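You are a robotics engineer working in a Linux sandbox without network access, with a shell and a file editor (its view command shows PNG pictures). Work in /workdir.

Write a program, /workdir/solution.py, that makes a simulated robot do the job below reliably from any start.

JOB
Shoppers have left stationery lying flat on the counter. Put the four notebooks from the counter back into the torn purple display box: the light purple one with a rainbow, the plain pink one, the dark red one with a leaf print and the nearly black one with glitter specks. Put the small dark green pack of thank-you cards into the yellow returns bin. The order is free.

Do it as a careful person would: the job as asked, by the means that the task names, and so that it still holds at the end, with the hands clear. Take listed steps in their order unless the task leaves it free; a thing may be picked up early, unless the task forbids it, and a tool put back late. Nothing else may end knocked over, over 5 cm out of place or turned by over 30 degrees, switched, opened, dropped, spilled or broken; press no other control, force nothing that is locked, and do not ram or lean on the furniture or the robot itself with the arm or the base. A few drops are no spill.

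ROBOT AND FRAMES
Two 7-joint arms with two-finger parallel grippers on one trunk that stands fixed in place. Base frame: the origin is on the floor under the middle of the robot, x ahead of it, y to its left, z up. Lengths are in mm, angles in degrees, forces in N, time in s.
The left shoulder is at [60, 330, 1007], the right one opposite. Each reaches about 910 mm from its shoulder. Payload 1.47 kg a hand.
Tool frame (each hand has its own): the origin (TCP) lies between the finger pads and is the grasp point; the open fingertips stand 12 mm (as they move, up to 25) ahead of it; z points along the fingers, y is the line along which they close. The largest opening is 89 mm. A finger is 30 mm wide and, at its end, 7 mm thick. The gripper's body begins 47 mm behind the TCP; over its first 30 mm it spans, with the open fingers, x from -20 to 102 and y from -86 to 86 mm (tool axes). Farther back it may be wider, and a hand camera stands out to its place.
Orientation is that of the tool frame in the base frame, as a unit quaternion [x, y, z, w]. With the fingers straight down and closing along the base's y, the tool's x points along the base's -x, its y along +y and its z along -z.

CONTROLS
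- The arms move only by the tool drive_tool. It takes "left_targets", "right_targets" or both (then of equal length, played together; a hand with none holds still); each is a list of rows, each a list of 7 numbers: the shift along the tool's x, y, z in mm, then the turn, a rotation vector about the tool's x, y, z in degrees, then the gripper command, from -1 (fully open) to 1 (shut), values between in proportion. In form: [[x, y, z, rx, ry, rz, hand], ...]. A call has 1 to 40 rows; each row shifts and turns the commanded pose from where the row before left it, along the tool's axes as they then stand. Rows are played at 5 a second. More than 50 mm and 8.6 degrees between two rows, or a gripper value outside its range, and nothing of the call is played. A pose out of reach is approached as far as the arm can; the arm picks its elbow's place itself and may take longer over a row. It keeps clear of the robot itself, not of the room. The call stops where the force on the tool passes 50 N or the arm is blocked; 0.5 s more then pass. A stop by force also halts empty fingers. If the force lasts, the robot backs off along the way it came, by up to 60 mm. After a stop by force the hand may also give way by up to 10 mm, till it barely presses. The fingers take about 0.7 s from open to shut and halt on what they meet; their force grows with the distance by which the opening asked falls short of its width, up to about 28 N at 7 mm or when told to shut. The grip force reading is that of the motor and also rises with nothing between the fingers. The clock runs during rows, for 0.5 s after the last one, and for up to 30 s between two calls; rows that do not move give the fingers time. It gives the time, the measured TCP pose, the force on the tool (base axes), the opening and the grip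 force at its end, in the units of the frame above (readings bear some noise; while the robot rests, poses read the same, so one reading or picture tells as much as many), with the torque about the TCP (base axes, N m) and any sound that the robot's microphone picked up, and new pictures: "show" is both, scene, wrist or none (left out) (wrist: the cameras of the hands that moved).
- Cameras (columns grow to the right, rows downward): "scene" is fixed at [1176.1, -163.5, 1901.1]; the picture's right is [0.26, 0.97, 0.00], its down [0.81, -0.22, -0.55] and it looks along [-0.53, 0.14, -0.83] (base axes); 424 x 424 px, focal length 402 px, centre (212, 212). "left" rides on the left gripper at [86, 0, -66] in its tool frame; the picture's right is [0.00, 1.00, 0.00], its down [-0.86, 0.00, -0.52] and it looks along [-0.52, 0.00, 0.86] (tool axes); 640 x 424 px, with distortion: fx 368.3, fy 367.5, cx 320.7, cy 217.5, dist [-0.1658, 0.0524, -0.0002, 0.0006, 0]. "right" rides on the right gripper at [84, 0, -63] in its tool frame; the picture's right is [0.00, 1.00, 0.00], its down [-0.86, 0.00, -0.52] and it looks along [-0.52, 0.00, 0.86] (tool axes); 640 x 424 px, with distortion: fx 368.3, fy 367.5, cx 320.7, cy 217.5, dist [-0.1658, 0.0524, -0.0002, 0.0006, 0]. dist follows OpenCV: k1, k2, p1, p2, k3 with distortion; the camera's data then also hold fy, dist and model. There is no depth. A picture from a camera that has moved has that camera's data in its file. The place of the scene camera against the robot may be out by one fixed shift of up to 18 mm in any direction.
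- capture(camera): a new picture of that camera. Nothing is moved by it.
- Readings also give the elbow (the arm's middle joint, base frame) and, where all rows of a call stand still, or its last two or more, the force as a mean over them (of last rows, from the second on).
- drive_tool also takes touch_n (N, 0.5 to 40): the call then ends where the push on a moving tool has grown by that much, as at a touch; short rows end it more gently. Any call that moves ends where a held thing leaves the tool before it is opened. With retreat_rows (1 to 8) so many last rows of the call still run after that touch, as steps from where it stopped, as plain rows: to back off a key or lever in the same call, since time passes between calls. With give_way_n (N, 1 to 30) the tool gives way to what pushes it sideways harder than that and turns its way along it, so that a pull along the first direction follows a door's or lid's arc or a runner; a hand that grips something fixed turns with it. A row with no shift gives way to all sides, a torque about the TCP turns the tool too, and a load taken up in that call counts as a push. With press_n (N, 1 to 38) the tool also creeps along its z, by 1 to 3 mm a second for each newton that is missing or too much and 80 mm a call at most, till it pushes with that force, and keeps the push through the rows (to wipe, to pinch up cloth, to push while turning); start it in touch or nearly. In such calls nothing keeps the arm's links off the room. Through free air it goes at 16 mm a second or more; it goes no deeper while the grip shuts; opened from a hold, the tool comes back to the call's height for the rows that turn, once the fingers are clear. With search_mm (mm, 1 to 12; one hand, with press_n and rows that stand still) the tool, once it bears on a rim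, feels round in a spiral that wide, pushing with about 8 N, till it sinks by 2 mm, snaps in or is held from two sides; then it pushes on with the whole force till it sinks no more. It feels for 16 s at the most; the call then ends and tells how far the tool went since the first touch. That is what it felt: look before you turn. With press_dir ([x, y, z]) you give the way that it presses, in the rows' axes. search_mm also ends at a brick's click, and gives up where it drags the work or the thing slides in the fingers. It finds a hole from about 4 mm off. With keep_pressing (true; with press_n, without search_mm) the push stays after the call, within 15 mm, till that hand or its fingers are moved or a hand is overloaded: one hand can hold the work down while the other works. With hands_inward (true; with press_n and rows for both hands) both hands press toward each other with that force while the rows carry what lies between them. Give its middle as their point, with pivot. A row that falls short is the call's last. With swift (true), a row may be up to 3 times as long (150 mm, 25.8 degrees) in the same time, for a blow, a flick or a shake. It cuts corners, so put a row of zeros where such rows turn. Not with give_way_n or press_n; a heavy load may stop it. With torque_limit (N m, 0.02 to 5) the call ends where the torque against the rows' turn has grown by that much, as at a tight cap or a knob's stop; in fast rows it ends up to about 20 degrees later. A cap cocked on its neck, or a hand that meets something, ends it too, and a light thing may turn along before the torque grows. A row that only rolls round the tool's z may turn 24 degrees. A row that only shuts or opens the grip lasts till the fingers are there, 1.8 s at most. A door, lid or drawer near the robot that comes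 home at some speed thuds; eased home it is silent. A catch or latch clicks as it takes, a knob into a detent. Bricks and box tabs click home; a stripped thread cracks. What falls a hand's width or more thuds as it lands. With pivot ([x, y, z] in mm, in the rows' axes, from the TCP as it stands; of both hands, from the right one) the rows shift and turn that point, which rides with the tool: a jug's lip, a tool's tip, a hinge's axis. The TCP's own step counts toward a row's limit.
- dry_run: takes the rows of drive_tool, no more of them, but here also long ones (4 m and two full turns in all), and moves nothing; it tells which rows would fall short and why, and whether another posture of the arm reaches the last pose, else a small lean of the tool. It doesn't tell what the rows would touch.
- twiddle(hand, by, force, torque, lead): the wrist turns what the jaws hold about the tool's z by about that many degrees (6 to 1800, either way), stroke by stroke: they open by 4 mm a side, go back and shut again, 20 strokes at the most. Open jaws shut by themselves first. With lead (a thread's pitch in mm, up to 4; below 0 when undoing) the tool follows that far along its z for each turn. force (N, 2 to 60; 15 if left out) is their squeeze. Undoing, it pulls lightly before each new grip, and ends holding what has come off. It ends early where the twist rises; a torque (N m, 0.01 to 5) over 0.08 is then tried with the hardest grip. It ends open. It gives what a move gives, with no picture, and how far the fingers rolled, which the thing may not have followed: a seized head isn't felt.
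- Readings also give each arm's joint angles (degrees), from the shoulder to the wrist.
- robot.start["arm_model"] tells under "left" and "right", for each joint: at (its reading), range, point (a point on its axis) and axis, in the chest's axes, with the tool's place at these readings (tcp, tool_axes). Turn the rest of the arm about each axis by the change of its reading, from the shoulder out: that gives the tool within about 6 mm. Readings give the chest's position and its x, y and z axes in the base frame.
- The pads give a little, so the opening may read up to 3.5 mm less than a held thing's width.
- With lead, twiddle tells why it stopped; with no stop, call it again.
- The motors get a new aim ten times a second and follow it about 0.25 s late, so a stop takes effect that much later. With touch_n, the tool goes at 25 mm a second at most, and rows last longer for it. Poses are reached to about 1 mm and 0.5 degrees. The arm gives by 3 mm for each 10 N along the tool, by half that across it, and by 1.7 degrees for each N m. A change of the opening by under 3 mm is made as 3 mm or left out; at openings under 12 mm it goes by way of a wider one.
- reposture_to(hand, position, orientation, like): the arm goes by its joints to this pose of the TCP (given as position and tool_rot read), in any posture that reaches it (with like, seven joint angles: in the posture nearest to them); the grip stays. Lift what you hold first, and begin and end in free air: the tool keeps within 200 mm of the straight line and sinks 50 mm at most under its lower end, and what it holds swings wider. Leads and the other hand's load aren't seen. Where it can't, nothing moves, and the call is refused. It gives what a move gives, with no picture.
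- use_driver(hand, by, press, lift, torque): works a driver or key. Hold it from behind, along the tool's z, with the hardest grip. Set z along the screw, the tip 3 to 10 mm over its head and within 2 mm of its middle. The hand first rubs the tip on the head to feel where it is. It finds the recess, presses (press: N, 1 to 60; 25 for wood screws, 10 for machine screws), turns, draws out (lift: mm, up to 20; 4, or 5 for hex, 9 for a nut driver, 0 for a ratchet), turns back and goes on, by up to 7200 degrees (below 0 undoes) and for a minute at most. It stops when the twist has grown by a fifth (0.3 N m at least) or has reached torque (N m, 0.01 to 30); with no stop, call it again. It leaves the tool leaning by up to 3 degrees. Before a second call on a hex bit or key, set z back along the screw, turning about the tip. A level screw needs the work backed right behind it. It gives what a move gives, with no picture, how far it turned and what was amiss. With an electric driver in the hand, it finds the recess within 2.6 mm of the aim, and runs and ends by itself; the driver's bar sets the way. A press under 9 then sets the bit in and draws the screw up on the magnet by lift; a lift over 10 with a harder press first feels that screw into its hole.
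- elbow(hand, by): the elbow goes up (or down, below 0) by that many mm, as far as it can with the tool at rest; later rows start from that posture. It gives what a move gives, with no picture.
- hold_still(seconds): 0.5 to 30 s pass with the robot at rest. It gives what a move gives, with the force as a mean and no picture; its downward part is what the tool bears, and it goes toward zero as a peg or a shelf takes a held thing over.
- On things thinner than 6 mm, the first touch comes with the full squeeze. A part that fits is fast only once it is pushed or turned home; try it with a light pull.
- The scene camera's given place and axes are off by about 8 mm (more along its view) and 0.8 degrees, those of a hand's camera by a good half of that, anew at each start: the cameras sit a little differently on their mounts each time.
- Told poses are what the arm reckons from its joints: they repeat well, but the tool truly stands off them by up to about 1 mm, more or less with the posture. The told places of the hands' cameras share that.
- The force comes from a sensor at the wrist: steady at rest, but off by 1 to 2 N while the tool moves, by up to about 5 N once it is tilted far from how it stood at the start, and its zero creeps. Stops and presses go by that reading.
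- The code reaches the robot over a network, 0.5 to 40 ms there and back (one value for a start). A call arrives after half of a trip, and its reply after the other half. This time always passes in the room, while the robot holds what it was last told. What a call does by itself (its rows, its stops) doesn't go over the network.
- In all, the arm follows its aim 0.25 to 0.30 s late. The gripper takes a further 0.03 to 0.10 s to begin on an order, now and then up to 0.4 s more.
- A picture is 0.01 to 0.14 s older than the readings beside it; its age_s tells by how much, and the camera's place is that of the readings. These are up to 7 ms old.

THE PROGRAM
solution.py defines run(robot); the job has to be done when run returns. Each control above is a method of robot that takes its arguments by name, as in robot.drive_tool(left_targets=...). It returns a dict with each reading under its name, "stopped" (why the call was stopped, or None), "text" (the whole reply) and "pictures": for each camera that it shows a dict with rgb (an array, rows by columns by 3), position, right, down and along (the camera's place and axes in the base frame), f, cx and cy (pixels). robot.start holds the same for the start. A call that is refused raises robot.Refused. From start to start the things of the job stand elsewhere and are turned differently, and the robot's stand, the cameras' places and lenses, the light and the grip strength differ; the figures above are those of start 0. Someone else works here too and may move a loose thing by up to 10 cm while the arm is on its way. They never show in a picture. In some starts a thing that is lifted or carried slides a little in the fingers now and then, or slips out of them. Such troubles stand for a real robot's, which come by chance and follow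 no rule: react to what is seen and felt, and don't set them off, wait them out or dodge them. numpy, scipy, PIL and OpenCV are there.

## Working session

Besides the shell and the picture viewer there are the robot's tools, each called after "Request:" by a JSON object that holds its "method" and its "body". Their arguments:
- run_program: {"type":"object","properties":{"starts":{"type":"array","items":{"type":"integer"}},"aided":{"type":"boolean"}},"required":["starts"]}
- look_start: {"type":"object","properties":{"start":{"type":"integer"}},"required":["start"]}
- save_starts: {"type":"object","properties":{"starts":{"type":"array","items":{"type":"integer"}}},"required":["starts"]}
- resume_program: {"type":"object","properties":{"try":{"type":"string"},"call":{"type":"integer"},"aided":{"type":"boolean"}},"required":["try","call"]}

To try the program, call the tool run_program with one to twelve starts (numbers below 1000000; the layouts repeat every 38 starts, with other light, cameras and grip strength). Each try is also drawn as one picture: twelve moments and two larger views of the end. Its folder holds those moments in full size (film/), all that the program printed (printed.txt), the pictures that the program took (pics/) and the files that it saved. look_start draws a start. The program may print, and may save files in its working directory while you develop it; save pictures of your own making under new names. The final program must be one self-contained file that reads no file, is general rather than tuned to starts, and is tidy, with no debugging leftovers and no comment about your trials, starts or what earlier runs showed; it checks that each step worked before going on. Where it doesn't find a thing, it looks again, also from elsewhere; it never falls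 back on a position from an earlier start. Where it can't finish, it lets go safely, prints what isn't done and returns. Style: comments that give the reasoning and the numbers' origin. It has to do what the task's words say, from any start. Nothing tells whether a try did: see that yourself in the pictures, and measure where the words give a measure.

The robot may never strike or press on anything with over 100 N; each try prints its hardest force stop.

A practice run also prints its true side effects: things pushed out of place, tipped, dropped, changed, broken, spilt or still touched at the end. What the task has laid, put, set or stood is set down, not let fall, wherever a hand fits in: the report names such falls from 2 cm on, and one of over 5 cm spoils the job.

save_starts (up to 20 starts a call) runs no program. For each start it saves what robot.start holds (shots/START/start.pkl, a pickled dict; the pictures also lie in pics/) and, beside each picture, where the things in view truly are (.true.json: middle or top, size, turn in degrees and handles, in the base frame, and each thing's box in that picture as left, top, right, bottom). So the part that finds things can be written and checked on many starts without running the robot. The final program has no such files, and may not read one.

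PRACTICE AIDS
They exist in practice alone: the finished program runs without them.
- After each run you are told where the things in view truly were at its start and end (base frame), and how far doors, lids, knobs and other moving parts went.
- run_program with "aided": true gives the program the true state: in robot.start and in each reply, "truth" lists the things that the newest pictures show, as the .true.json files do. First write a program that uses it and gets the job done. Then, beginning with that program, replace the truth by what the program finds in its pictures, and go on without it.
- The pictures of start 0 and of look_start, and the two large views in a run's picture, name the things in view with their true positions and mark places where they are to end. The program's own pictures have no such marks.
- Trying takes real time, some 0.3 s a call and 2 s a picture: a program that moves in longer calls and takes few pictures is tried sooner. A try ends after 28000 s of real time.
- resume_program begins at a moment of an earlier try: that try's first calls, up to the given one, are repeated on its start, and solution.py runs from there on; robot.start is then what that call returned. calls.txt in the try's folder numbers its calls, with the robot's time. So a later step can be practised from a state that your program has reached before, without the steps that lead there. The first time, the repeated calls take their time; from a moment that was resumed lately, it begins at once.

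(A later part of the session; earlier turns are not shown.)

```bash
cd /workdir; ls; wc -l src/*.py; cat build.sh; cat src/a_base.py src/b_vision.py
```

```text
build.sh
ed.py
exp
mont.py
o.png
pics
runs
shots
sm.py
solution.py
src
src_bak1
start0
tmp
tools.py
  172 src/a_base.py
  451 src/b_vision.py
   78 src/c_kin.py
  128 src/d_space.py
  329 src/e_body.py
   72 src/f_lane.py
  209 src/g_plan.py
  511 src/h_job.py
 1950 total
#!/bin/bash
# build.sh final | dev | truth | survey
cd /workdir
cat src/*.py > solution.py
case $1 in
 dev) cat exp/dev.py >> solution.py; echo "USE_TRUTH=False" >> solution.py;;
 truth) cat exp/dev.py >> solution.py; echo "USE_TRUTH=True" >> solution.py;;
 survey) cat exp/dev.py >> solution.py; printf "USE_TRUTH=False\nJob.work=lambda s:None\n" >> solution.py;;
esac
python3 -c "import ast;ast.parse(open('solution.py').read())"
"""Tidy a shop counter: four notebooks into their display box, a card pack into the returns bin.

Each of the five things is wider than the jaws open, so each is handled the way a person takes
a card off a table: slid by its cover till one end overhangs the counter's front edge, and
pinched there by its faces. A notebook is then stood in the box, leaning on a side wall; the
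pack is laid flat in the bin. Every step starts from a fresh picture and is checked afterwards.

Lengths are in mm, angles in degrees, forces in N. A "place" is (x, y, yaw) on the counter.
"""
import contextlib
import copy
import itertools
import re
from dataclasses import dataclass, replace

import cv2
import numpy as np
from scipy import ndimage, sparse
from scipy.interpolate import interp1d
from scipy.sparse.csgraph import dijkstra
from scipy.spatial.transform import Rotation, Slerp

HANDS = ("left", "right")
UP = np.array([0.0, 0.0, 1.0])
OPEN = 88.8  # the widest opening
TOP = 860.0  # height of the counter top


@dataclass(frozen=True)
class Flat:
    """A thing to put away. Its own x runs along its length."""
    name: str
    colour: str
    length: float
    width: float
    thick: float
    home: str
    shaded: tuple  # its colour inside its container, measured; the three terms of View.classify

    # A notebook is pinched at a short edge, to be stood up; the pack at a long one, which leaves
    # the hand more room in the bin.
    @property
    def pinch_yaw(self):
        return 0.0 if self.home == "box" else 90.0

    @property
    def along(self):
        return self.length if self.home == "box" else self.width

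    @property
    def across(self):
        return self.width if self.home == "box" else self.length


FLATS = (
    Flat("rainbow notebook", "lilac", 152, 108, 7, "box", (-0.65, 0.07, 0.25)),
    Flat("pink notebook", "pink", 152, 108, 7, "box", (-0.7, 0.25, 0.29)),
    Flat("leaf notebook", "red", 152, 108, 7, "box", (-1.9, 1.03, 0.2)),
    Flat("glitter notebook", "plum", 152, 108, 7, "box", (-1.75, 0.26, 0.09)),
    Flat("card pack", "green", 125, 105, 9.5, "bin", (-0.95, -0.24, 0.0)),
)

# The display box, measured from pictures. Its own x points from the torn front to the back
# wall; the side walls slope down to the front, where only a strip is left on either side.
BOX_X, BOX_Y = 74.0, 125.0  # half sizes, outside
BOX_BACK, BOX_FRONT = 165.0, 143.0  # heights
BOX_GAP = 83.0  # half width of the torn opening
FLAP_REACH, FLAP_HIGH = 137.0, 28.0  # the torn flap lies on the counter before the opening
# The returns bin, likewise; its own x points from the low, labelled wall to the high one.
BIN_X, BIN_Y = 100.0, 84.0
BIN_BACK, BIN_FRONT = 84.0, 55.0
WALL = 3.0  # thickness of the walls and floors of both
TRAY = (435, 600), (-345, -35), (TOP, 925)  # behind the box; x, y and z in the counter's frame
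# The price checker, the printer and the tray from above: (place in that frame, half sizes).
FOOTPRINTS = (((417, -735, 0), (155, 150)), ((450, -980, 0), (100, 75)), ((517, -190, 0), (85, 157)))


class Trouble(Exception):
    """A step did not go as planned; the job carries on from a fresh look."""


class NoWay(Trouble):
    """No arm gets to where a step begins."""


class Dropped(Trouble):
    """The jaws have shut on nothing."""


def other(hand):
    return HANDS[hand == "left"]


# ---------------------------------------------------------------------------------- geometry

def unit(v):
    v = np.asarray(v, float)
    return v / np.linalg.norm(v)


def turn(axis, angle):
    return Rotation.from_rotvec(unit(axis) * np.radians(angle)).as_matrix()


def heading(yaw):
    return np.array([np.cos(np.radians(yaw)), np.sin(np.radians(yaw)), 0.0])


def bearing(v):
    return np.degrees(np.arctan2(v[1], v[0]))


def wrap(angle, period=360.0):
    return (angle + period / 2) % period - period / 2


def axes(z, x):
    """The tool orientation with the fingers along z and the camera toward x."""
    z = unit(z)
    x = unit(x - z * np.dot(x, z))
    return np.column_stack([x, np.cross(z, x), z])


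def from_place(place, points):
    """Points given in a place's own frame, in the base frame; a height is left as it is."""
    out = np.array(points, float)
    c, s = np.cos(np.radians(place[2])), np.sin(np.radians(place[2]))
    x, y = out[..., 0].copy(), out[..., 1].copy()
    out[..., 0], out[..., 1] = place[0] + c * x - s * y, place[1] + s * x + c * y
    return out


def into_place(place, points):
    out = np.array(points, float)
    out[..., :2] -= place[:2]
    return from_place((0, 0, -place[2]), out)


def combine(frame, place):
    """A place given in another place's frame, in the base frame."""
    return np.array([*from_place(frame, place[:2]), place[2] + frame[2]])


def relative(frame, place):
    return np.array([*into_place(frame, place[:2]), place[2] - frame[2]])


def lattice(*ranges):
    return np.stack(np.meshgrid(*ranges, indexing="ij"), -1).reshape(-1, len(ranges))


def ramp(value, zero, one):
    return np.clip((value - zero) / (one - zero), 0, 1)


def climb(score, start, steps, rounds):
    """Pattern search for the highest score; the steps are halved each round."""
    best, top = np.array(start, float), score(np.array(start, float))
    steps = np.array(steps, float)
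    for _ in range(rounds):
        for _ in range(25):
            before = top
            for move in np.concatenate([np.diag(steps), -np.diag(steps)]):
                value = score(best + move)
                if value > top:
                    best, top = best + move, value
            if top == before:
                break
        steps /= 2
    return best, top


# ------------------------------------------------------------------------------------ vision

class View:
    """One picture, with its colours taken relative to the counter top's."""

    def __init__(self, picture, mount, centres, radii, counter):
        """mount: how far the camera sits from its told place, along the picture's axes. The
        spheres cover the robot's own parts, which block the view."""
        self.cam = picture
        self.basis = np.array([picture[k] for k in ("right", "down", "along")], float)
        self.eye = picture["position"] + mount @ self.basis
        self.on_hand = "dist" in picture
        rgb = cv2.GaussianBlur(picture["rgb"].astype(np.float32), (0, 0), 0.7)
        self.shape = rgb.shape[:2]
        self.seen = np.ones(self.shape, np.float32)
        depths = (centres - self.eye) @ self.basis[2]
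        blur = 4 if self.on_hand else 22  # how far the camera's told place may be out
        for uv, depth, radius in zip(self.project(centres), depths, radii):
            if depth > radius + 25:
                cv2.circle(self.seen, uv.astype(int), int(self.cam["f"] * (radius + blur) / depth), 0, -1)
        logs = np.log(rgb + 4)
        logs -= self.counter_colour(logs, counter)
        self.colours = self.classify(logs[..., 1], logs[..., 0] - logs[..., 1],
                                     logs[..., 2] - logs[..., 1])
        self.logs, self.light = logs, np.log(rgb.max(2) + 4)
        self.colours["top"] = np.max([self.colours[name] for name in
                                      ("counter", *(flat.colour for flat in FLATS))], 0)

    def counter_colour(self, logs, counter):
        """The counter is the largest bright and nearly neutral surface; the floor is warmer."""
        pixels = logs[::3, ::3][self.seen[::3, ::3] > 0]
        if counter is not None:
            strip = lattice(np.arange(10, 260, 8), np.arange(-1300, -10, 8), [TOP])
            values, seen = self.sample(logs, from_place(counter, strip))
            if seen.sum() > 150:
                pixels = values[seen > 0.99]
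        warmth = pixels[:, 0] - pixels[:, 2]
        magenta = (pixels[:, 0] + pixels[:, 2]) / 2 - pixels[:, 1]
        plain = ((warmth > -0.15) & (warmth < 0.4) & (magenta > -0.11) & (magenta < 0.04)
                 & (pixels[:, 1] > np.percentile(pixels[:, 1], 95) - 0.4))
        if plain.sum() < 30:
            return np.median(pixels, axis=0)
        pixels, warmth = pixels[plain], warmth[plain]
        counts, edges = np.histogram(warmth, np.arange(-0.15, 0.41, 0.01))
        counts = ndimage.gaussian_filter1d(counts.astype(float), 2)
        mode = edges[np.argmax(counts * np.exp(-3 * np.maximum(edges[:-1], 0.1)))]
        return np.median(pixels[abs(warmth - mode) < 0.05], axis=0)

    @staticmethod
    def classify(light, red, blue):
        """How well each pixel fits each colour, 0 to 1, from log brightness and log ratios to
        green. The ramps lie between the values measured for the things and their neighbours."""
        magenta = (red + blue) / 2
        pastel = ramp(magenta, 0.02, 0.09) * ramp(blue, 0.02, 0.1) * ramp(light, -0.7, -0.5)
        return {
            "counter": ramp(np.hypot(red, blue), 0.15, 0.06) * ramp(light, -0.45, -0.2),
            "lilac": pastel,
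            "pink": pastel * ramp(red, 0.02, 0.1),
            "red": ramp(red - blue, 0.08, 0.3) * ramp(blue, -0.04, 0.05) * ramp(light, -0.1, -0.4),
            "plum": (ramp(light, -0.2, -0.6) * ramp(magenta, 0.03, 0.08)
                     * ramp(red - blue, 0.2, 0.08) * ramp(light, -1.9, -1.5)),
            "green": ramp(red, -0.06, -0.16) * ramp(light, -0.1, -0.4) * ramp(blue, -0.3, -0.18),
            "box outside": ramp(blue, 0.04, 0.14) * ramp(red - blue, -0.02, -0.08)
                           * ramp(magenta, 0.03, 0.08) * ramp(light, -1.4, -1.1),
            "box inside": (ramp(red, 0.08, 0.18) * ramp(blue, 0.0, -0.1) * ramp(blue, -0.75, -0.55)
                           * ramp(light, -0.35, -0.6)),
            "bin": ramp(blue, -0.45, -0.75) * ramp(red, 0.55, 0.4) * ramp(red, -0.05, 0.03),
        }

    def project(self, points):
        """Pixel positions; points behind the camera or far outside the lens go off the picture."""
        local = (np.asarray(points, float) - self.eye) @ self.basis.T
        depth = np.maximum(local[..., 2], 1.0)
        x, y = local[..., 0] / depth, local[..., 1] / depth
        if self.on_hand:
            k1, k2 = self.cam["dist"][:2]  # the tangential terms are below half a pixel
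            r2 = np.minimum(x * x + y * y, 2.0)
            x, y = x * (1 + k1 * r2 + k2 * r2 * r2), y * (1 + k1 * r2 + k2 * r2 * r2)
        uv = np.stack([self.cam["cx"] + self.cam["f"] * x,
                       self.cam["cy"] + self.cam.get("fy", self.cam["f"]) * y], -1)
        uv[local[..., 2] < 1] = -8000
        return np.clip(uv, -8000, 8000)

    def sample(self, image, points):
        """The image's values at these points of the room, and whether each is in sight."""
        uv = self.project(points).astype(np.float32)
        shape = uv.shape[:-1]
        count = int(np.prod(shape))
        uv = np.resize(uv, (count // 1024 + 1, 1024, 2))  # remap limits the length of a side
        values = cv2.remap(image, uv, None, cv2.INTER_LINEAR).reshape(-1, *image.shape[2:])
        seen = cv2.remap(self.seen, uv, None, cv2.INTER_LINEAR).ravel()
        return values[:count].reshape(shape + image.shape[2:]), seen[:count].reshape(shape)

    def without(self, hulls):
        """The same view with the hulls of these point sets taken as hidden."""
        view = copy.copy(self)
        view.seen = self.seen.copy()
        for points in hulls:
            points = points[(points - self.eye) @ self.basis[2] > 5]
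            if len(points) > 2:
                cv2.fillConvexPoly(view.seen, cv2.convexHull(self.project(points).astype(np.int32)), 0)
        return view


# The outline of an open finger as its own camera sees it: straight pieces in the tool's frame,
# up the back, over the tip and down the pad. Fitted to pictures.
FINGER_OUTLINE = np.array([[(15, 53.5, -24), (15, 53.5, -6)], [(15, 52.5, -4), (15, 52.5, 9.5)],
                           [(15, 51.5, 11), (15, 46.8, 11)], [(12, 44.4, 10.4), (-12, 44.4, 10.4)],
                           [(-13.5, 44.4, 5.4), (-13.5, 44.4, -10.6)]])


def find_mount(views, position, rotation):
    """How far a hand's camera sits from where these views have it, going by where its black
    fingers show. They are fully open in all views; the tool's pose is that of the last one."""
    view, light = views[-1], np.max([view.light for view in views], 0)  # the brightest background
    mirror = np.array([(1, 1, 1), (1, -1, 1)])[:, None, None]
    starts, ends = np.moveaxis(position + FINGER_OUTLINE * mirror @ rotation.T, 2, 0)
    points = np.linspace(starts, ends, 10)
    out = np.cross(points - view.eye, ends - starts) * mirror[..., 1]
    out /= np.linalg.norm(out, axis=-1, keepdims=True)

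    def best(shifts, width):
        moved = points - (shifts @ view.basis)[:, None, None, None]
        contrast = sum(np.tanh(view.sample(light, moved + out * w)[0] - view.sample(light, moved - out * w)[0])
                       for w in (width, width / 2)).mean((1, 2, 3))
        return contrast.max(), shifts[np.argmax(contrast)]

    found = []
    for depth in np.arange(-20, 21, 4.0):  # the error is largest along the view
        _, shift = best(lattice(*[np.arange(-12, 13, 1.5)] * 2, [depth]), 1.8)
        found.append(best(shift + lattice(*[np.linspace(-2, 2, 9)] * 3), 0.7))
    _, shift = max(found, key=lambda f: f[0])
    return best(shift + lattice(*[np.linspace(-1, 1, 9)] * 3), 0.4)[1]


def edge_support(views, points, inward, width):
    """Per row of points along a line, how many have counter on the inner side and, on the outer
    side, neither counter nor a thing that lies on it."""
    total = 0
    for view in views:
        inner, seen_in = view.sample(view.colours["counter"], points + inward * width)
        outer, seen_out = view.sample(view.colours["top"], points - inward * width)
        weight = 1.0 if view.on_hand else 0.2  # the scene camera is coarser and less well placed
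        total = total + weight * (inner * (1 - outer) * seen_in * seen_out).sum(-1)
    return total


def counter_share(views, points):
    """For points on the counter's plane: 1 where the cameras that see them show counter."""
    values, seen = np.moveaxis([view.sample(view.colours["counter"], points) for view in views], 1, 0)
    return ramp((values * seen).sum(0) / np.maximum(seen.sum(0), 0.5), 0.5, 0.85)
< truncated lines 359-386 >
...   beyond = ndimage.correlate1d(counter_share(views, points[:, :30]).mean(1),
                                 np.r_[np.zeros(141), np.full(120, 1 / 120)], mode="constant")
    support *= ramp(beyond, 0.3, 0.1)  # no more counter from 20 to 260 mm on
    return combine(front, (0, ends[np.argmax(support)], 0)) if support.max() * 5 > 30 else None


def front_edge(view, counter, near):
    """How far the front edge beside a point lies from where it is expected, in this picture."""
    along = into_place(counter, near[:2])[1] + np.arange(-220, 220, 3.0)
    shifts = np.arange(-20, 20.1, 0.5)
    points = lattice(shifts, along[along < -5], [TOP]).reshape(len(shifts), -1, 3)
    support = np.mean([edge_support([view], from_place(counter, points), heading(counter[2]), w)
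                       for w in (1, 2, 4)], 0)
    return shifts[np.argmax(support)] if support.max() * 3 > 30 else None  # mm seen


def flat_fit(view, flat, place, bands, lift=0.0):
    """Per side, how clearly the cover's colour ends there; and the share of it that is seen."""
    half = np.array([flat.length, flat.width]) / 2
    normals = np.array([[1, 0], [0, 1], [-1, 0], [0, -1]])
    along = np.linspace(-0.92, 0.92, 24)[None, :, None] * normals[:, None, ::-1]
    rim = (normals[:, None] + along) * half
    shifts = np.outer([-1, 1], bands)[:, :, None, None, None] * normals[:, None]
    points = rim + shifts
    points = np.concatenate([points, np.full_like(points[..., :1], TOP + flat.thick + lift)], -1)
    values, seen = view.sample(view.colours[flat.colour], from_place(place, points))
    seen = seen[0] * seen[1]
    return ((values[0] - values[1]) * seen).mean((0, 2)), seen.mean((0, 2))


def flat_cover(view, flat, place):
    """The share of the visible cover that has the thing's colour, and the visible share."""
    points = lattice(np.linspace(-0.43, 0.43, 36) * flat.length,
                     np.linspace(-0.43, 0.43, 26) * flat.width, [TOP + flat.thick])
    points = from_place(place, points)
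    values, seen = view.sample(view.colours[flat.colour], points)
    tinted = values * seen > 0.5
    if flat.colour in ("lilac", "pink") and tinted.sum() > 20:
        # Their hues measure 0.05 and -0.08, but a bright light takes the pink down to -0.06;
        # the rainbow's yellow tells them apart even then.
        red, green, blue = view.sample(view.logs, points)[0].T
        hue = np.median((red - green - 0.4 * (blue - green))[tinted])
        yellow = np.mean((blue < green - 0.03)[seen > 0.5])
        if (hue - 3 * yellow > -0.062) != (flat.colour == "pink"):
            return 0.0, seen.mean()
    return (values * seen).sum() / max(seen.sum(), 1), seen.mean()


def find_flat(views, flat, counter, near=None, radius=170):
    """The place of a thing lying on the counter, or None."""
    pitch = 5.0
    if near is None:
        xs, ys = np.arange(-120, 620, pitch), np.arange(-1400, 120, pitch)
    else:
        centre = into_place(counter, near[:2])
        xs, ys = (c + np.arange(-radius - 100, radius + 100, pitch) for c in centre)
    grid = from_place(counter, lattice(xs, ys, [TOP + flat.thick])).reshape(len(xs), len(ys), 3)
    tint, weight = 0, 0
    for view in views:
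        values, seen = view.sample(view.colours[flat.colour], grid)
        tint, weight = tint + values * seen, weight + seen
    tint = (tint / np.maximum(weight, 1)).astype(np.float32)

    # Coarse: a rectangle of the cover's colour with other colours all round it.
    cells = lattice(*[np.arange(-23, 24) * pitch] * 2)
    yaws = np.arange(0, 180, 10.0)
    scores = []
    for yaw in yaws:
        out = (abs(into_place(np.array([0, 0, yaw]), cells)) - (flat.length / 2, flat.width / 2)).max(1)
        inner, ring = out < 0, (out >= 0) & (out < 20)
        kernel = (inner / inner.sum() - ring / ring.sum()).reshape(47, 47).astype(np.float32)
        scores.append(cv2.filter2D(tint, -1, kernel, borderType=cv2.BORDER_CONSTANT))
    best_yaw, best = np.argmax(scores, 0), np.max(scores, 0)
    best[(xs < -15)[:, None] | (ys > 15)[None]] = 0  # a thing's middle lies over the counter
    for (x, y, _), half in FOOTPRINTS:  # the goods in the tray have like colours
        best[(abs(xs - x) < half[0])[:, None] & (abs(ys - y) < half[1])] = 0
    peaks = np.argwhere((best == ndimage.maximum_filter(best, 13)) & (best > 0.2))

    # Fine: the four sides, in each picture on its own since each camera errs differently.
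    found = []
    for i, j in sorted(peaks, key=lambda p: -best[p[0], p[1]])[:4]:
        for view in views:
            place = np.array([*grid[i, j, :2], counter[2] + yaws[best_yaw[i, j]]])
            if flat_cover(view, flat, place)[1] < 0.3:
                continue
            for bands, steps in (((3, 7, 12), (6, 6, 5)), ((1, 2, 4), (1.6, 1.6, 1.2))):
                place, _ = climb(lambda p: flat_fit(view, flat, p, bands)[0].sum(), place, steps, 3)
            sides, _ = flat_fit(view, flat, place, (3, 5))
            fixed = min(max(sides[0], sides[2]), max(sides[1], sides[3]))  # needs two adjacent sides
            if flat_cover(view, flat, place)[0] > 0.4 and fixed > 0.25:
                found.append((sides.mean() * (1.0 if view.on_hand else 0.75), place))
    if not found:
        return None
    quality, place = max(found, key=lambda f: f[0])
    return place if quality > 0.45 else None


def find_upright(view, flat, near):
    """The place of a thing that has slipped and come to stand on its free edge, or None."""
    def face(across, up):
        return lattice(np.array(across) * flat.across / 2, [0], TOP + np.array(up) * flat.along)

    inner = face(np.linspace(-0.92, 0.92, 7), np.linspace(0.04, 0.96, 9))
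    sides = [face([-1.12], np.linspace(0.1, 0.9, 9)), face([1.12], np.linspace(0.1, 0.9, 9)),
             face(np.linspace(-0.9, 0.9, 9), [-0.06]), face(np.linspace(-0.9, 0.9, 9), [1.06])]
    points = np.concatenate([inner, *sides])

    def score(spots, yaw):
        """The share of its face that has the cover's colour, less that share just outside it."""
        values, seen = view.sample(view.colours[flat.colour], from_place((0, 0, yaw), points)
                                   + np.pad(spots, ((0, 0), (0, 1)))[:, None])
        shares = [(values * seen)[:, part].sum(1) / np.maximum(seen[:, part].sum(1), 0.75 * len(points[part]))
                  for part in (slice(len(inner)), slice(len(inner), None))]
        return shares[0] - 1.5 * shares[1]

    spots = near[:2] + lattice(*[np.arange(-180, 181, 8.0)] * 2)
    starts = [(*spots[np.argmax(score(spots, yaw))], yaw) for yaw in range(0, 180, 15)]
    place, quality = max((climb(lambda p: score(p[None, :2], p[2])[0], start, (4, 4, 6), 3)
                          for start in starts), key=lambda found: found[1])
    return place if quality > 0.6 else None


def container_rim(kind):
    """The top edge of each wall, from its start to its end, going round anticlockwise."""
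    if kind == "bin":
        x, y, back, front = BIN_X, BIN_Y, BIN_BACK, BIN_FRONT
    else:
        x, y, back, front = BOX_X, BOX_Y, BOX_BACK, BOX_FRONT
    ring = [(-x, -y, front), (x, -y, back), (x, y, back), (-x, y, front)]
    ring = ring + ring[:1] if kind == "bin" else [(-x, -BOX_GAP, front), *ring, (-x, BOX_GAP, front)]
    return np.array(list(zip(ring, ring[1:]))) + UP * TOP


def container_faces(kind):
    """The corners of the floor, the walls and the flap; anticlockwise as seen from outside."""
    x, y = (BOX_X, BOX_Y) if kind == "box" else (BIN_X, BIN_Y)
    faces = [np.array([(-x, -y, WALL), (-x, y, WALL), (x, y, WALL), (x, -y, WALL)]) + UP * TOP]
    faces += [[(*a[:2], TOP), (*b[:2], TOP), b, a] for a, b in container_rim(kind)]
    if kind == "box":
        faces.append(np.array([(-FLAP_REACH, 76, 3), (-FLAP_REACH, -76, 3),
                               (-x - 10, -76, FLAP_HIGH), (-x - 10, 76, FLAP_HIGH)]) + UP * TOP)
    return np.array(faces, float)


def rim_contrast(view, kind, place, widths):
    """How much the colour changes across a container's rim, drawn at this place."""
    starts, ends = from_place(place, container_rim(kind)).transpose(1, 0, 2)
    points = np.linspace(starts, ends, 24)[1:-1]
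    out = np.cross(points - view.eye, ends - starts)
    out /= np.linalg.norm(out, axis=-1, keepdims=True)
    logs, seen = view.sample(view.logs, points + np.outer((1, -1), widths)[..., None, None, None] * out)
    change = np.tanh(2 * np.linalg.norm(logs[0] - logs[1], axis=-1)) * seen[0] * seen[1]
    return np.average(change.mean((0, 1)), weights=np.linalg.norm(ends - starts, axis=1))


class ContainerFit:
    """Scores places of the box or the bin by drawing it and comparing colours pixel by pixel."""

    def __init__(self, view, kind, scale, filled=False):
        self.view, self.scale = view, scale
        corners = container_faces(kind)
        self.names = ["box outside", "box inside"] if kind == "box" else ["bin"]
        self.normals = np.cross(corners[:, 1] - corners[:, 0], corners[:, 2] - corners[:, 1])
        self.middles = corners.mean(1)
        ahead = np.roll(corners, -1, 1)  # points along the sides too: the lens bends them
        self.outlines = np.stack([corners + (ahead - corners) * t for t in (0, 1 / 3, 2 / 3)], 2)
        self.outlines = self.outlines.reshape(len(corners), -1, 3)

        def shrink(image):
            return cv2.resize(image, None, fx=1 / scale, fy=1 / scale, interpolation=cv2.INTER_AREA)

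        self.seen = shrink(view.seen)
        # Other colours count against a place; inside, where things may stand, only the counter's does.
        against = [0.4] * len(self.names)
        if filled:
            against[-1] = 0.1 + 0.3 * view.colours["counter"]
        self.gain = np.array([0 * self.seen] + [shrink((view.colours[name] - cost) * view.seen)
                                                for name, cost in zip(self.names, against)])

    def draw(self, place):
        sight = into_place(place, self.view.eye) - self.middles
        outside = (sight * self.normals).sum(1) > 0
        uv = (self.view.project(from_place(place, self.outlines)) + 0.5) / self.scale - 0.5
        labels = np.zeros(self.seen.shape, np.uint8)
        if uv.min() > -1000:
            for i in np.argsort(outside, kind="stable"):  # outer faces hide inner ones
                label = 1 if outside[i] else len(self.names)
                cv2.fillPoly(labels, [np.round(uv[i] * 8).astype(np.int32)], label, shift=3)
        return labels

    def score(self, place):
        labels = self.draw(place)
        return sum(cv2.sumElems(cv2.bitwise_and(gain, gain, mask=(labels == i).view(np.uint8)))[0]
                   for i, gain in enumerate(self.gain) if i)

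    def match(self, place):
        """The share of the drawn pixels that have the right colour, and their number."""
        area = self.seen[self.draw(place) > 0].sum()
        return self.score(place) / max(area, 1) + 0.4, area * self.scale ** 2


def find_container(views, kind, counter, near=None):
    """The place of the box or the bin, or None: roughly by its colours, then by its rim."""
    tray = from_place(counter, lattice(*TRAY))  # as brown inside as the box
    masked = [view.without([tray] * (kind == "box")) for view in views]
    coarse = [ContainerFit(view, kind, 4, near is not None) for view in masked]
    if near is None:
        spots = from_place(counter, lattice(np.arange(100, 700, 25), np.arange(-1000, 0, 25)))
        yaws = counter[2] + np.arange(0, 360 if kind == "box" else 180, 30)
    else:
        spots = near[:2] + lattice(*[np.arange(-120, 121, 30)] * 2)
        yaws = near[2] + np.array([-25, 0, 25])
    # Only spots where a cloud of points inside the container shows its colours are drawn.
    cloud = lattice([-60, -20, 20, 60], [-60, -20, 20, 60], TOP + np.array([10, 40, 70]))
    points = np.c_[spots, np.zeros(len(spots))][:, None] + cloud
    votes = 0
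    for fit in coarse:
        values, seen = fit.view.sample(sum(fit.view.colours[name] for name in fit.names), points)
        votes = votes + ((values - 0.3) * seen).sum(1)
    starts = [np.array([*spot, yaw]) for spot in spots[np.argsort(-votes)[:25]] for yaw in yaws]

    def colours(place):
        return sum(fit.score(place) for fit in coarse)

    starts = sorted(starts, key=colours, reverse=True)[:6]
    place, _ = max((climb(colours, start, (16, 16, 8), 3) for start in starts), key=lambda r: r[1])
    if near is not None:
        starts = [place, near]
        if kind == "bin":  # which end is the low one shows only now
            starts += [climb(colours, place + (0, 0, flip), (8, 8, 4), 3)[0] for flip in (90, 180, 270)]
        found = []
        for start in starts:
            for widths, steps in (((3, 6), (4, 4, 2)), ((1.5, 3), (2, 2, 1))):
                start, rim = climb(lambda p: rim_contrast(views[0], kind, p, widths), start, steps, 3)
            found.append((rim + colours(start) / max(colours(place), 1), rim, start))
        _, rim, place = max(found, key=lambda f: f[0])
        if rim < 0.45:  # a true fit gives 0.65 and more, a false one about 0.3
            return None
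    shares, areas = np.array([fit.match(place) for fit in coarse]).T
    return place if areas.sum() > 1500 and shares @ areas / areas.sum() > 0.55 else None


def shows_inside(view, flat, home):
    """Whether a good piece of a thing's cover is to be seen inside its container."""
    fit = ContainerFit(view, flat.home, 1)
    inside = ndimage.binary_erosion(fit.draw(home) == len(fit.names), iterations=4) & (view.seen > 0)
    red, light, blue = view.logs[inside].T
    spread = 0.75, 0.07 + 0.22 * abs(flat.shaded[1]), 0.13  # shade alters brightness far more than hue
    apart = (np.column_stack([light, red - light, blue - light]) - flat.shaded) / spread
    pixel = np.linalg.norm(view.eye - (*home[:2], TOP + 50)) / view.cam["f"]
    area = (np.linalg.norm(apart, axis=1) < 1).sum() * pixel ** 2
    return area > 0.2 * flat.length * flat.width  # a standing cover is seen much foreshortened


def has_shifted(before, after, kind, place):
    """Whether a container's colour shows elsewhere in the later of two views of the fixed camera."""
    name = "bin" if kind == "bin" else "box outside"
    points = from_place(place, lattice(*[np.arange(-180, 181, 8)] * 2, [TOP + 60]))
    shifts = lattice(*[np.arange(-112, 113, 14)] * 2, [0])
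    old, seen = before.sample(before.colours[name], points)
    new, still_seen = after.sample(after.colours[name], points + shifts[:, None])
    weights = seen * still_seen
    misfits = ((abs(new - old) * weights).sum(1) + 5) / (((new + old) * weights).sum(1) + 5)
    return misfits.min() < 0.8 * misfits[len(shifts) // 2]


def container_hulls(kind, place):
    """Point sets whose hulls cover the container in a picture."""
    corners = container_faces(kind)
    parts = [corners] if kind == "bin" else [corners[:-1], corners[[0, -1]]]
    return [from_place(place, part.reshape(-1, 3) * (1.04, 1.03, 1)) for part in parts]
```

```bash
cd /workdir; cat src/c_kin.py src/d_space.py src/f_lane.py
```

```text
# -------------------------------------------------------------------------------- kinematics

def skew(v):
    return np.array([[0, -v[2], v[1]], [v[2], 0, -v[0]], [-v[1], v[0], 0]])


class Arm:
    """Forward and inverse kinematics of one arm, for many postures at once (rows of q)."""

    def __init__(self, model, chest):
        self.at = np.array(model["at"], float)
        self.low, self.high = np.array(model["range"], float).T
        self.points = np.array(model["point"], float) + chest
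        self.axes = np.array([unit(a) for a in model["axis"]])
        self.tcp = np.array(model["tcp"], float) + chest
        self.tool = Rotation.from_matrix(np.array(model["tool_axes"]).T).as_matrix()
        self.shoulder = self.points[1]

        # Spheres that cover the links: (link, centre, radius). The housings of the shoulder,
        # elbow and wrist stand out sideways along their joints' axes.
        _, shoulder, upper, elbow, _, wrist, flange = self.points
        forearm = elbow + (wrist - elbow) - self.axes[4] * np.dot(wrist - elbow, self.axes[4])
        spheres = [(2, shoulder + (upper - shoulder) * t, 60) for t in (0.3, 0.55, 0.8)]
        spheres += [(4, forearm + (wrist - forearm) * t, 52) for t in (0, 0.2, 0.4, 0.6, 0.8)]
        for side in (-1, 1):
            spheres += [(1, shoulder + side * 55 * self.axes[1], 62),
                        (3, elbow + side * 45 * self.axes[3], 58),
                        (4, wrist + side * 45 * self.axes[5], 48)]
        spheres += [(5, flange - self.tool[:, 2] * d, 46) for d in (10, 55, 100)]
        self.links, self.centres, self.radii = (np.array(column) for column in zip(*spheres))

    def frames(self, q):
        """The motion (rotation, shift) of each link since the model's own posture."""
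        angles = np.radians(np.atleast_2d(q) - self.at)
        rot, shift = np.tile(np.eye(3), (len(angles), 1, 1)), np.zeros((len(angles), 3))
        rots, shifts = [], []
        for angle, axis, point in zip(angles.T, self.axes, self.points):
            k = skew(axis)
            moved = rot @ (np.eye(3) + np.sin(angle)[:, None, None] * k
                           + (1 - np.cos(angle))[:, None, None] * (k @ k))
            rot, shift = moved, shift + rot @ point - moved @ point
            rots.append(rot)
            shifts.append(shift)
        return np.stack(rots, 1), np.stack(shifts, 1)

    def pose(self, q):
        rots, shifts = self.frames(q)
        return rots[:, 6] @ self.tcp + shifts[:, 6], rots[:, 6] @ self.tool

    def spheres(self, q):
        rots, shifts = self.frames(q)
        return np.einsum("nkij,kj->nki", rots[:, self.links], self.centres) + shifts[:, self.links]

    def solve(self, q, position, rotation, rounds, centring=False):
        """Damped least squares from q. Returns the postures and what they miss by, in mm."""
        lever = 200.0  # mm of position that a radian of orientation counts for
        q = np.array(q, float)
        middle, half = (self.high + self.low) / 2, (self.high - self.low) / 2
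        for i in range(rounds + 1):
            rots, shifts = self.frames(q)
            tcp = rots[:, 6] @ self.tcp + shifts[:, 6]
            twist = Rotation.from_matrix(rotation @ (rots[:, 6] @ self.tool).transpose(0, 2, 1))
            error = np.concatenate([position - tcp, twist.as_rotvec() * lever], 1)
            if i == rounds:
                return q, np.linalg.norm(error, axis=1)
            joint_axes = np.einsum("nkij,kj->nki", rots, self.axes)
            joints = np.einsum("nkij,kj->nki", rots, self.points) + shifts
            jac = np.concatenate([np.cross(joint_axes, tcp[:, None] - joints), joint_axes * lever], 2)
            jac = jac.transpose(0, 2, 1)
            inverse = np.linalg.solve(jac @ jac.transpose(0, 2, 1) + 60 * np.eye(6), jac).transpose(0, 2, 1)
            # With centring, the spare seventh freedom keeps the joints off their stops.
            drift = -0.12 * ((q - middle) / half) ** 9 * (centring and i < rounds - 2)
            error = error - np.einsum("nij,nj->ni", jac, drift)
            step = np.degrees(drift + np.einsum("nij,nj->ni", inverse, error))
            step *= np.minimum(1, 25 / np.maximum(abs(step).max(1, keepdims=True), 1e-9))
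            q = np.clip(q + step, self.low + 2, self.high - 2)


# ------------------------------------------------------------------------------------- space

ORIGIN = np.zeros(3)


def solid(place, xs, ys, zs, pad=0.0):
    """An upright block given in a place's frame, swollen by pad."""
    low, high = np.array([xs, ys, zs], float).T
    return np.array([*from_place(place, (low + high) / 2), place[2], *(high - low) / 2, pad])


def ball(centre, radius):
    return np.array([*centre, 0, 0, 0, 0, radius])


# The robot's stand: base plate, camera mast and the two arms' columns.
STAND = [solid(ORIGIN, (-130, 160), (-455, 455), (680, 740)),
         solid(ORIGIN, (-100, -100), (0, 0), (740, 1900), 30),
         solid(ORIGIN, (60, 60), (330, 330), (740, 960), 62),
         solid(ORIGIN, (60, 60), (-330, -330), (740, 960), 62)]

# What stands fixed on and around the counter, in the counter's frame, measured from pictures.
FURNITURE = (((0, 760), (-2000, 0), (0, TOP), 0),  # the counter itself
             ((-22, 0), (-2000, 0), (0, 800), 0),  # drawer handles
             ((265, 570), (-865, -620), (TOP, 918), 3),  # price checker, less the rim next to the bin
             ((525, 660), (-860, -600), (915, 1160), 15),  # its display
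             ((355, 545), (-1050, -910), (TOP, 965), 10),  # printer
             (*TRAY, 3),
             ((325, 800), (10, 1200), (0, 1700), 15),  # shelves beside the counter
             ((190, 800), (10, 1200), (0, 680), 15),  # their deeper lower boards
             ((630, 800), (-2000, 0), (1060, 1700), 15))  # pegboard with hooks


def container_solids(kind, place, pad=2.0):
    if kind == "bin":
        x, y, high = BIN_X, BIN_Y, (TOP, TOP + BIN_BACK)
        return ([solid(place, (s * x, s * x), (-y, y), high, pad + 1) for s in (-0.985, 0.985)]
                + [solid(place, (-x, x), (s * y, s * y), high, pad + 1) for s in (-0.985, 0.985)])
    x, y = BOX_X - 1, BOX_Y - 1
    parts = [((x, x), (-y, y), BOX_BACK), ((-FLAP_REACH, -x), (-BOX_GAP, BOX_GAP), FLAP_HIGH),
             ((-x, -x), (BOX_GAP, y), BOX_FRONT), ((-x, -x), (-y, -BOX_GAP), BOX_FRONT)]
    for side in (-y, y):  # the sloping side walls, in two steps
        parts += [((-x, 20), (side, side), (BOX_FRONT + BOX_BACK) / 2 + 3),
                  ((20, x), (side, side), BOX_BACK)]
    return [solid(place, xs, ys, (TOP, TOP + high), pad + 1) for xs, ys, high in parts]


def clearance(solids, centres, radii):
    """For each row of spheres, its least distance from the solids; 100 stands for more."""
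    least = np.full(len(centres), 100.0)
    low, high = centres.min((0, 1)), centres.max((0, 1))
    for block in solids:
        reach = np.hypot(*block[4:6]), np.hypot(*block[4:6]), block[6]
        apart = np.maximum(low - block[:3], block[:3] - high) - reach
        if apart.max() < 100 + block[7] + radii.max():
            out = abs(into_place(block[[0, 1, 3]], centres) - UP * block[2]) - block[4:7]
            distance = np.linalg.norm(np.maximum(out, 0), axis=-1) + np.minimum(out.max(-1), 0)
            least = np.minimum(least, (distance - radii).min(-1) - block[7])
    return least


def fingertip(gap):
    """How far the fingertips stand ahead of the TCP: the fingers swing forward as they shut."""
    return np.interp(gap, (0, 20, 40, 67, 89), (24.4, 24, 22.5, 19.3, 12))


@dataclass(frozen=True)
class Load:
    """A flat thing in the jaws; it lies in the tool's x-z plane."""
    flat: Flat
    depth: float  # how far the fingertips reach over it
    aside: float = 0.0  # the x of its middle

    @property
    def ahead(self):
        """From the TCP to its free edge."""
        return fingertip(self.flat.thick) - self.depth + self.flat.along

    @property
    def middle(self):
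        return np.array([self.aside, 0, self.ahead - self.flat.along / 2])

    @property
    def foot(self):
        """The middle of its free edge."""
        return np.array([self.aside, 0, self.ahead])

    def at(self, position, rotation):
        """Its own pose, for a pose of the tool."""
        return position + rotation @ self.middle, rotation


def hand_shape(gap, load=None):
    """Spheres (x, y, z, radius) in the tool's frame that cover the hand and its load."""
    tip = fingertip(gap)
    knuckle = np.interp(gap, (6, 40, 89), (55, 68, 86)), np.interp(gap, (6, 40, 89), (-41, -48, -66))
    finger = [(x, gap / 2 + 3.5, tip - 4, 4) for x in (-10, 0, 10)]
    for x in (-8, 8):
        finger += [(x, gap / 2 + 6.5, tip - back, 7) for back in (16, 28, 40)]
        link = np.linspace((gap / 2 + 12, tip - 46), (knuckle[0] - 9, knuckle[1] - 4), 3)
        finger += [(x, y, z, 10) for y, z in (*link, ((knuckle[0] + 32) / 2, knuckle[1] - 16))]
    shape = finger + [(x, -y, z, r) for x, y, z, r in finger]
    shape += [(0, y, -70, 24) for y in (-27, 0, 27)]  # body
    shape += [(0, y, z, 36) for y in (-15, 15) for z in (-100, -130)]
    shape += [(78, 0, -72, 30), (46, 0, -88, 26)]  # camera and its bracket
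    if load is not None:
        r = load.flat.thick / 2 + 0.5
        side, front, back = load.flat.across / 2 - r, load.ahead - r, load.ahead - load.flat.along + r
        xs = load.aside + np.linspace(-side, side, 9)
        shape += [(x, 0, z, r) for x in xs[[0, -1]] for z in np.linspace(back, front, 12)]
        shape += [(x, 0, z, r) for x in xs[1:-1] for z in (back, front)]
    return np.array(shape, float)


def placed(shape, positions, rotations):
    """The centres and radii of a shape's spheres at each of these tool poses."""
    return positions[:, None] + shape[:, :3] @ rotations.transpose(0, 2, 1), shape[:, 3]


def between(start, end, pace):
    """Poses from just after start to end, no more than pace (mm, degrees) apart."""
    twist = Rotation.from_matrix(start[1].T @ end[1]).as_rotvec(degrees=True)
    count = max(1, np.linalg.norm(end[0] - start[0]) / pace[0], np.linalg.norm(twist) / pace[1])
    shares = np.linspace(0, 1, int(np.ceil(count)) + 1)[1:, None]
    return (start[0] + shares * (end[0] - start[0]),
            start[1] @ Rotation.from_rotvec(shares * twist, degrees=True).as_matrix())


# ----------------------------------------------------------------------------------- sliding

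def separation(places, half, place, size):
    """How far rectangles at these places keep from another one; below 0 they overlap."""
    dx, dy = places[:, 0] - place[0], places[:, 1] - place[1]
    own, its = np.radians(places[:, 2]), np.radians(place[2])
    c, s = abs(np.cos(own - its)), abs(np.sin(own - its))
    gaps = []
    for yaw, a, b in ((own, half, size), (its, size, half)):
        gaps += [abs(dx * np.cos(yaw) + dy * np.sin(yaw)) - a[0] - b[0] * c - b[1] * s,
                 abs(dy * np.cos(yaw) - dx * np.sin(yaw)) - a[1] - b[0] * s - b[1] * c]
    return np.max(gaps, 0)


class Lane:
    """The cheapest ways to slide one thing across the counter, in the counter's frame."""
    PITCH = np.array([10.0, 15.0, 15.0])

    def __init__(self, flat, start, fixed, loose, shoulders):
        """fixed and loose: (place, half sizes) of what must not be met, and of the other things."""
        self.half, self.start = (flat.length / 2, flat.width / 2), start
        self.fixed, self.loose, self.shoulders = fixed, loose, shoulders
        ticks = [np.arange(low, high, pitch) for low, high, pitch in zip(
            (20, -1500, 0), (max(200, start[0] + 60), -20, 180), self.PITCH)]
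        self.grid = lattice(*ticks)
        index = np.arange(len(self.grid)).reshape([len(t) for t in ticks])
        ends = np.array([np.roll(index, step, (0, 1, 2)).ravel() for step in
                         ((1, 0, 0), (0, 1, 0), (1, 1, 0), (1, -1, 0), (0, 0, 1))]).ravel()
        starts = np.tile(index.ravel(), 5)
        near = np.abs(self.grid[starts, :2] - self.grid[ends, :2]).max(1) < 20  # only yaw wraps round
        starts, ends, strain = starts[near], ends[near], self.strain(self.grid)
        efforts = self.length(self.grid[starts], self.grid[ends]) * (strain[starts] + strain[ends]) / 2
        links = sparse.csr_matrix((efforts, (starts, ends)), shape=(index.size, index.size))
        self.costs, self.before = dijkstra(links, directed=False, indices=self.node(start),
                                           return_predecessors=True)

    def node(self, place):
        apart = self.grid - place
        apart[:, 2] = wrap(apart[:, 2], 180)
        return np.argmin(((apart / self.PITCH) ** 2).sum(1))

    def strain(self, places):
        """The cost of each mm at these places: 1 in the open, steeply more toward any contact."""
        strain = 1 + ramp(places[:, 0], 75, 25) + 2 * np.maximum(0, np.maximum(20 - places[:, 0], places[:, 1] + 55))
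        for others, room, weight in ((self.fixed, 28, 6.0), (self.loose, 16, 2.0)):
            for place, size in others:
                gap = separation(places, self.half, place, size)
                strain += weight * (ramp(gap, room, 0) ** 2 + np.maximum(2 - gap, 0))
        return strain

    def length(self, a, b):
        """A degree counts as a mm, but for much more where no hand reaches well enough to twist."""
        reach = np.linalg.norm(a[:, None, :2] - self.shoulders, axis=2).min(1)
        return (np.linalg.norm((b - a)[:, :2], axis=1)
                + abs(wrap(b - a, 180)[:, 2]) * (1 + 6 * ramp(reach, 600, 760)))

    def efforts(self, places):
        strain = self.strain(places)
        return np.cumsum(self.length(places[:-1], places[1:]) * (strain[:-1] + strain[1:]) / 2)

    def strokes(self, goal):
        """The ends of straight strokes that lead toward the goal, each with what is left after it."""
        chain = [self.node(goal)]
        while self.before[chain[-1]] >= 0:
            chain.append(self.before[chain[-1]])
        path = np.vstack([self.start, self.grid[chain[-2:0:-1]], goal])
        path[:, 2] = np.unwrap(path[:, 2], period=180)
        efforts = self.efforts(path)
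        return [(end, efforts[-1] - effort) for end, effort in zip(path[1:], efforts)
                if self.efforts(np.linspace(self.start, end, 60))[-1] < 1.1 * effort + 15]
```

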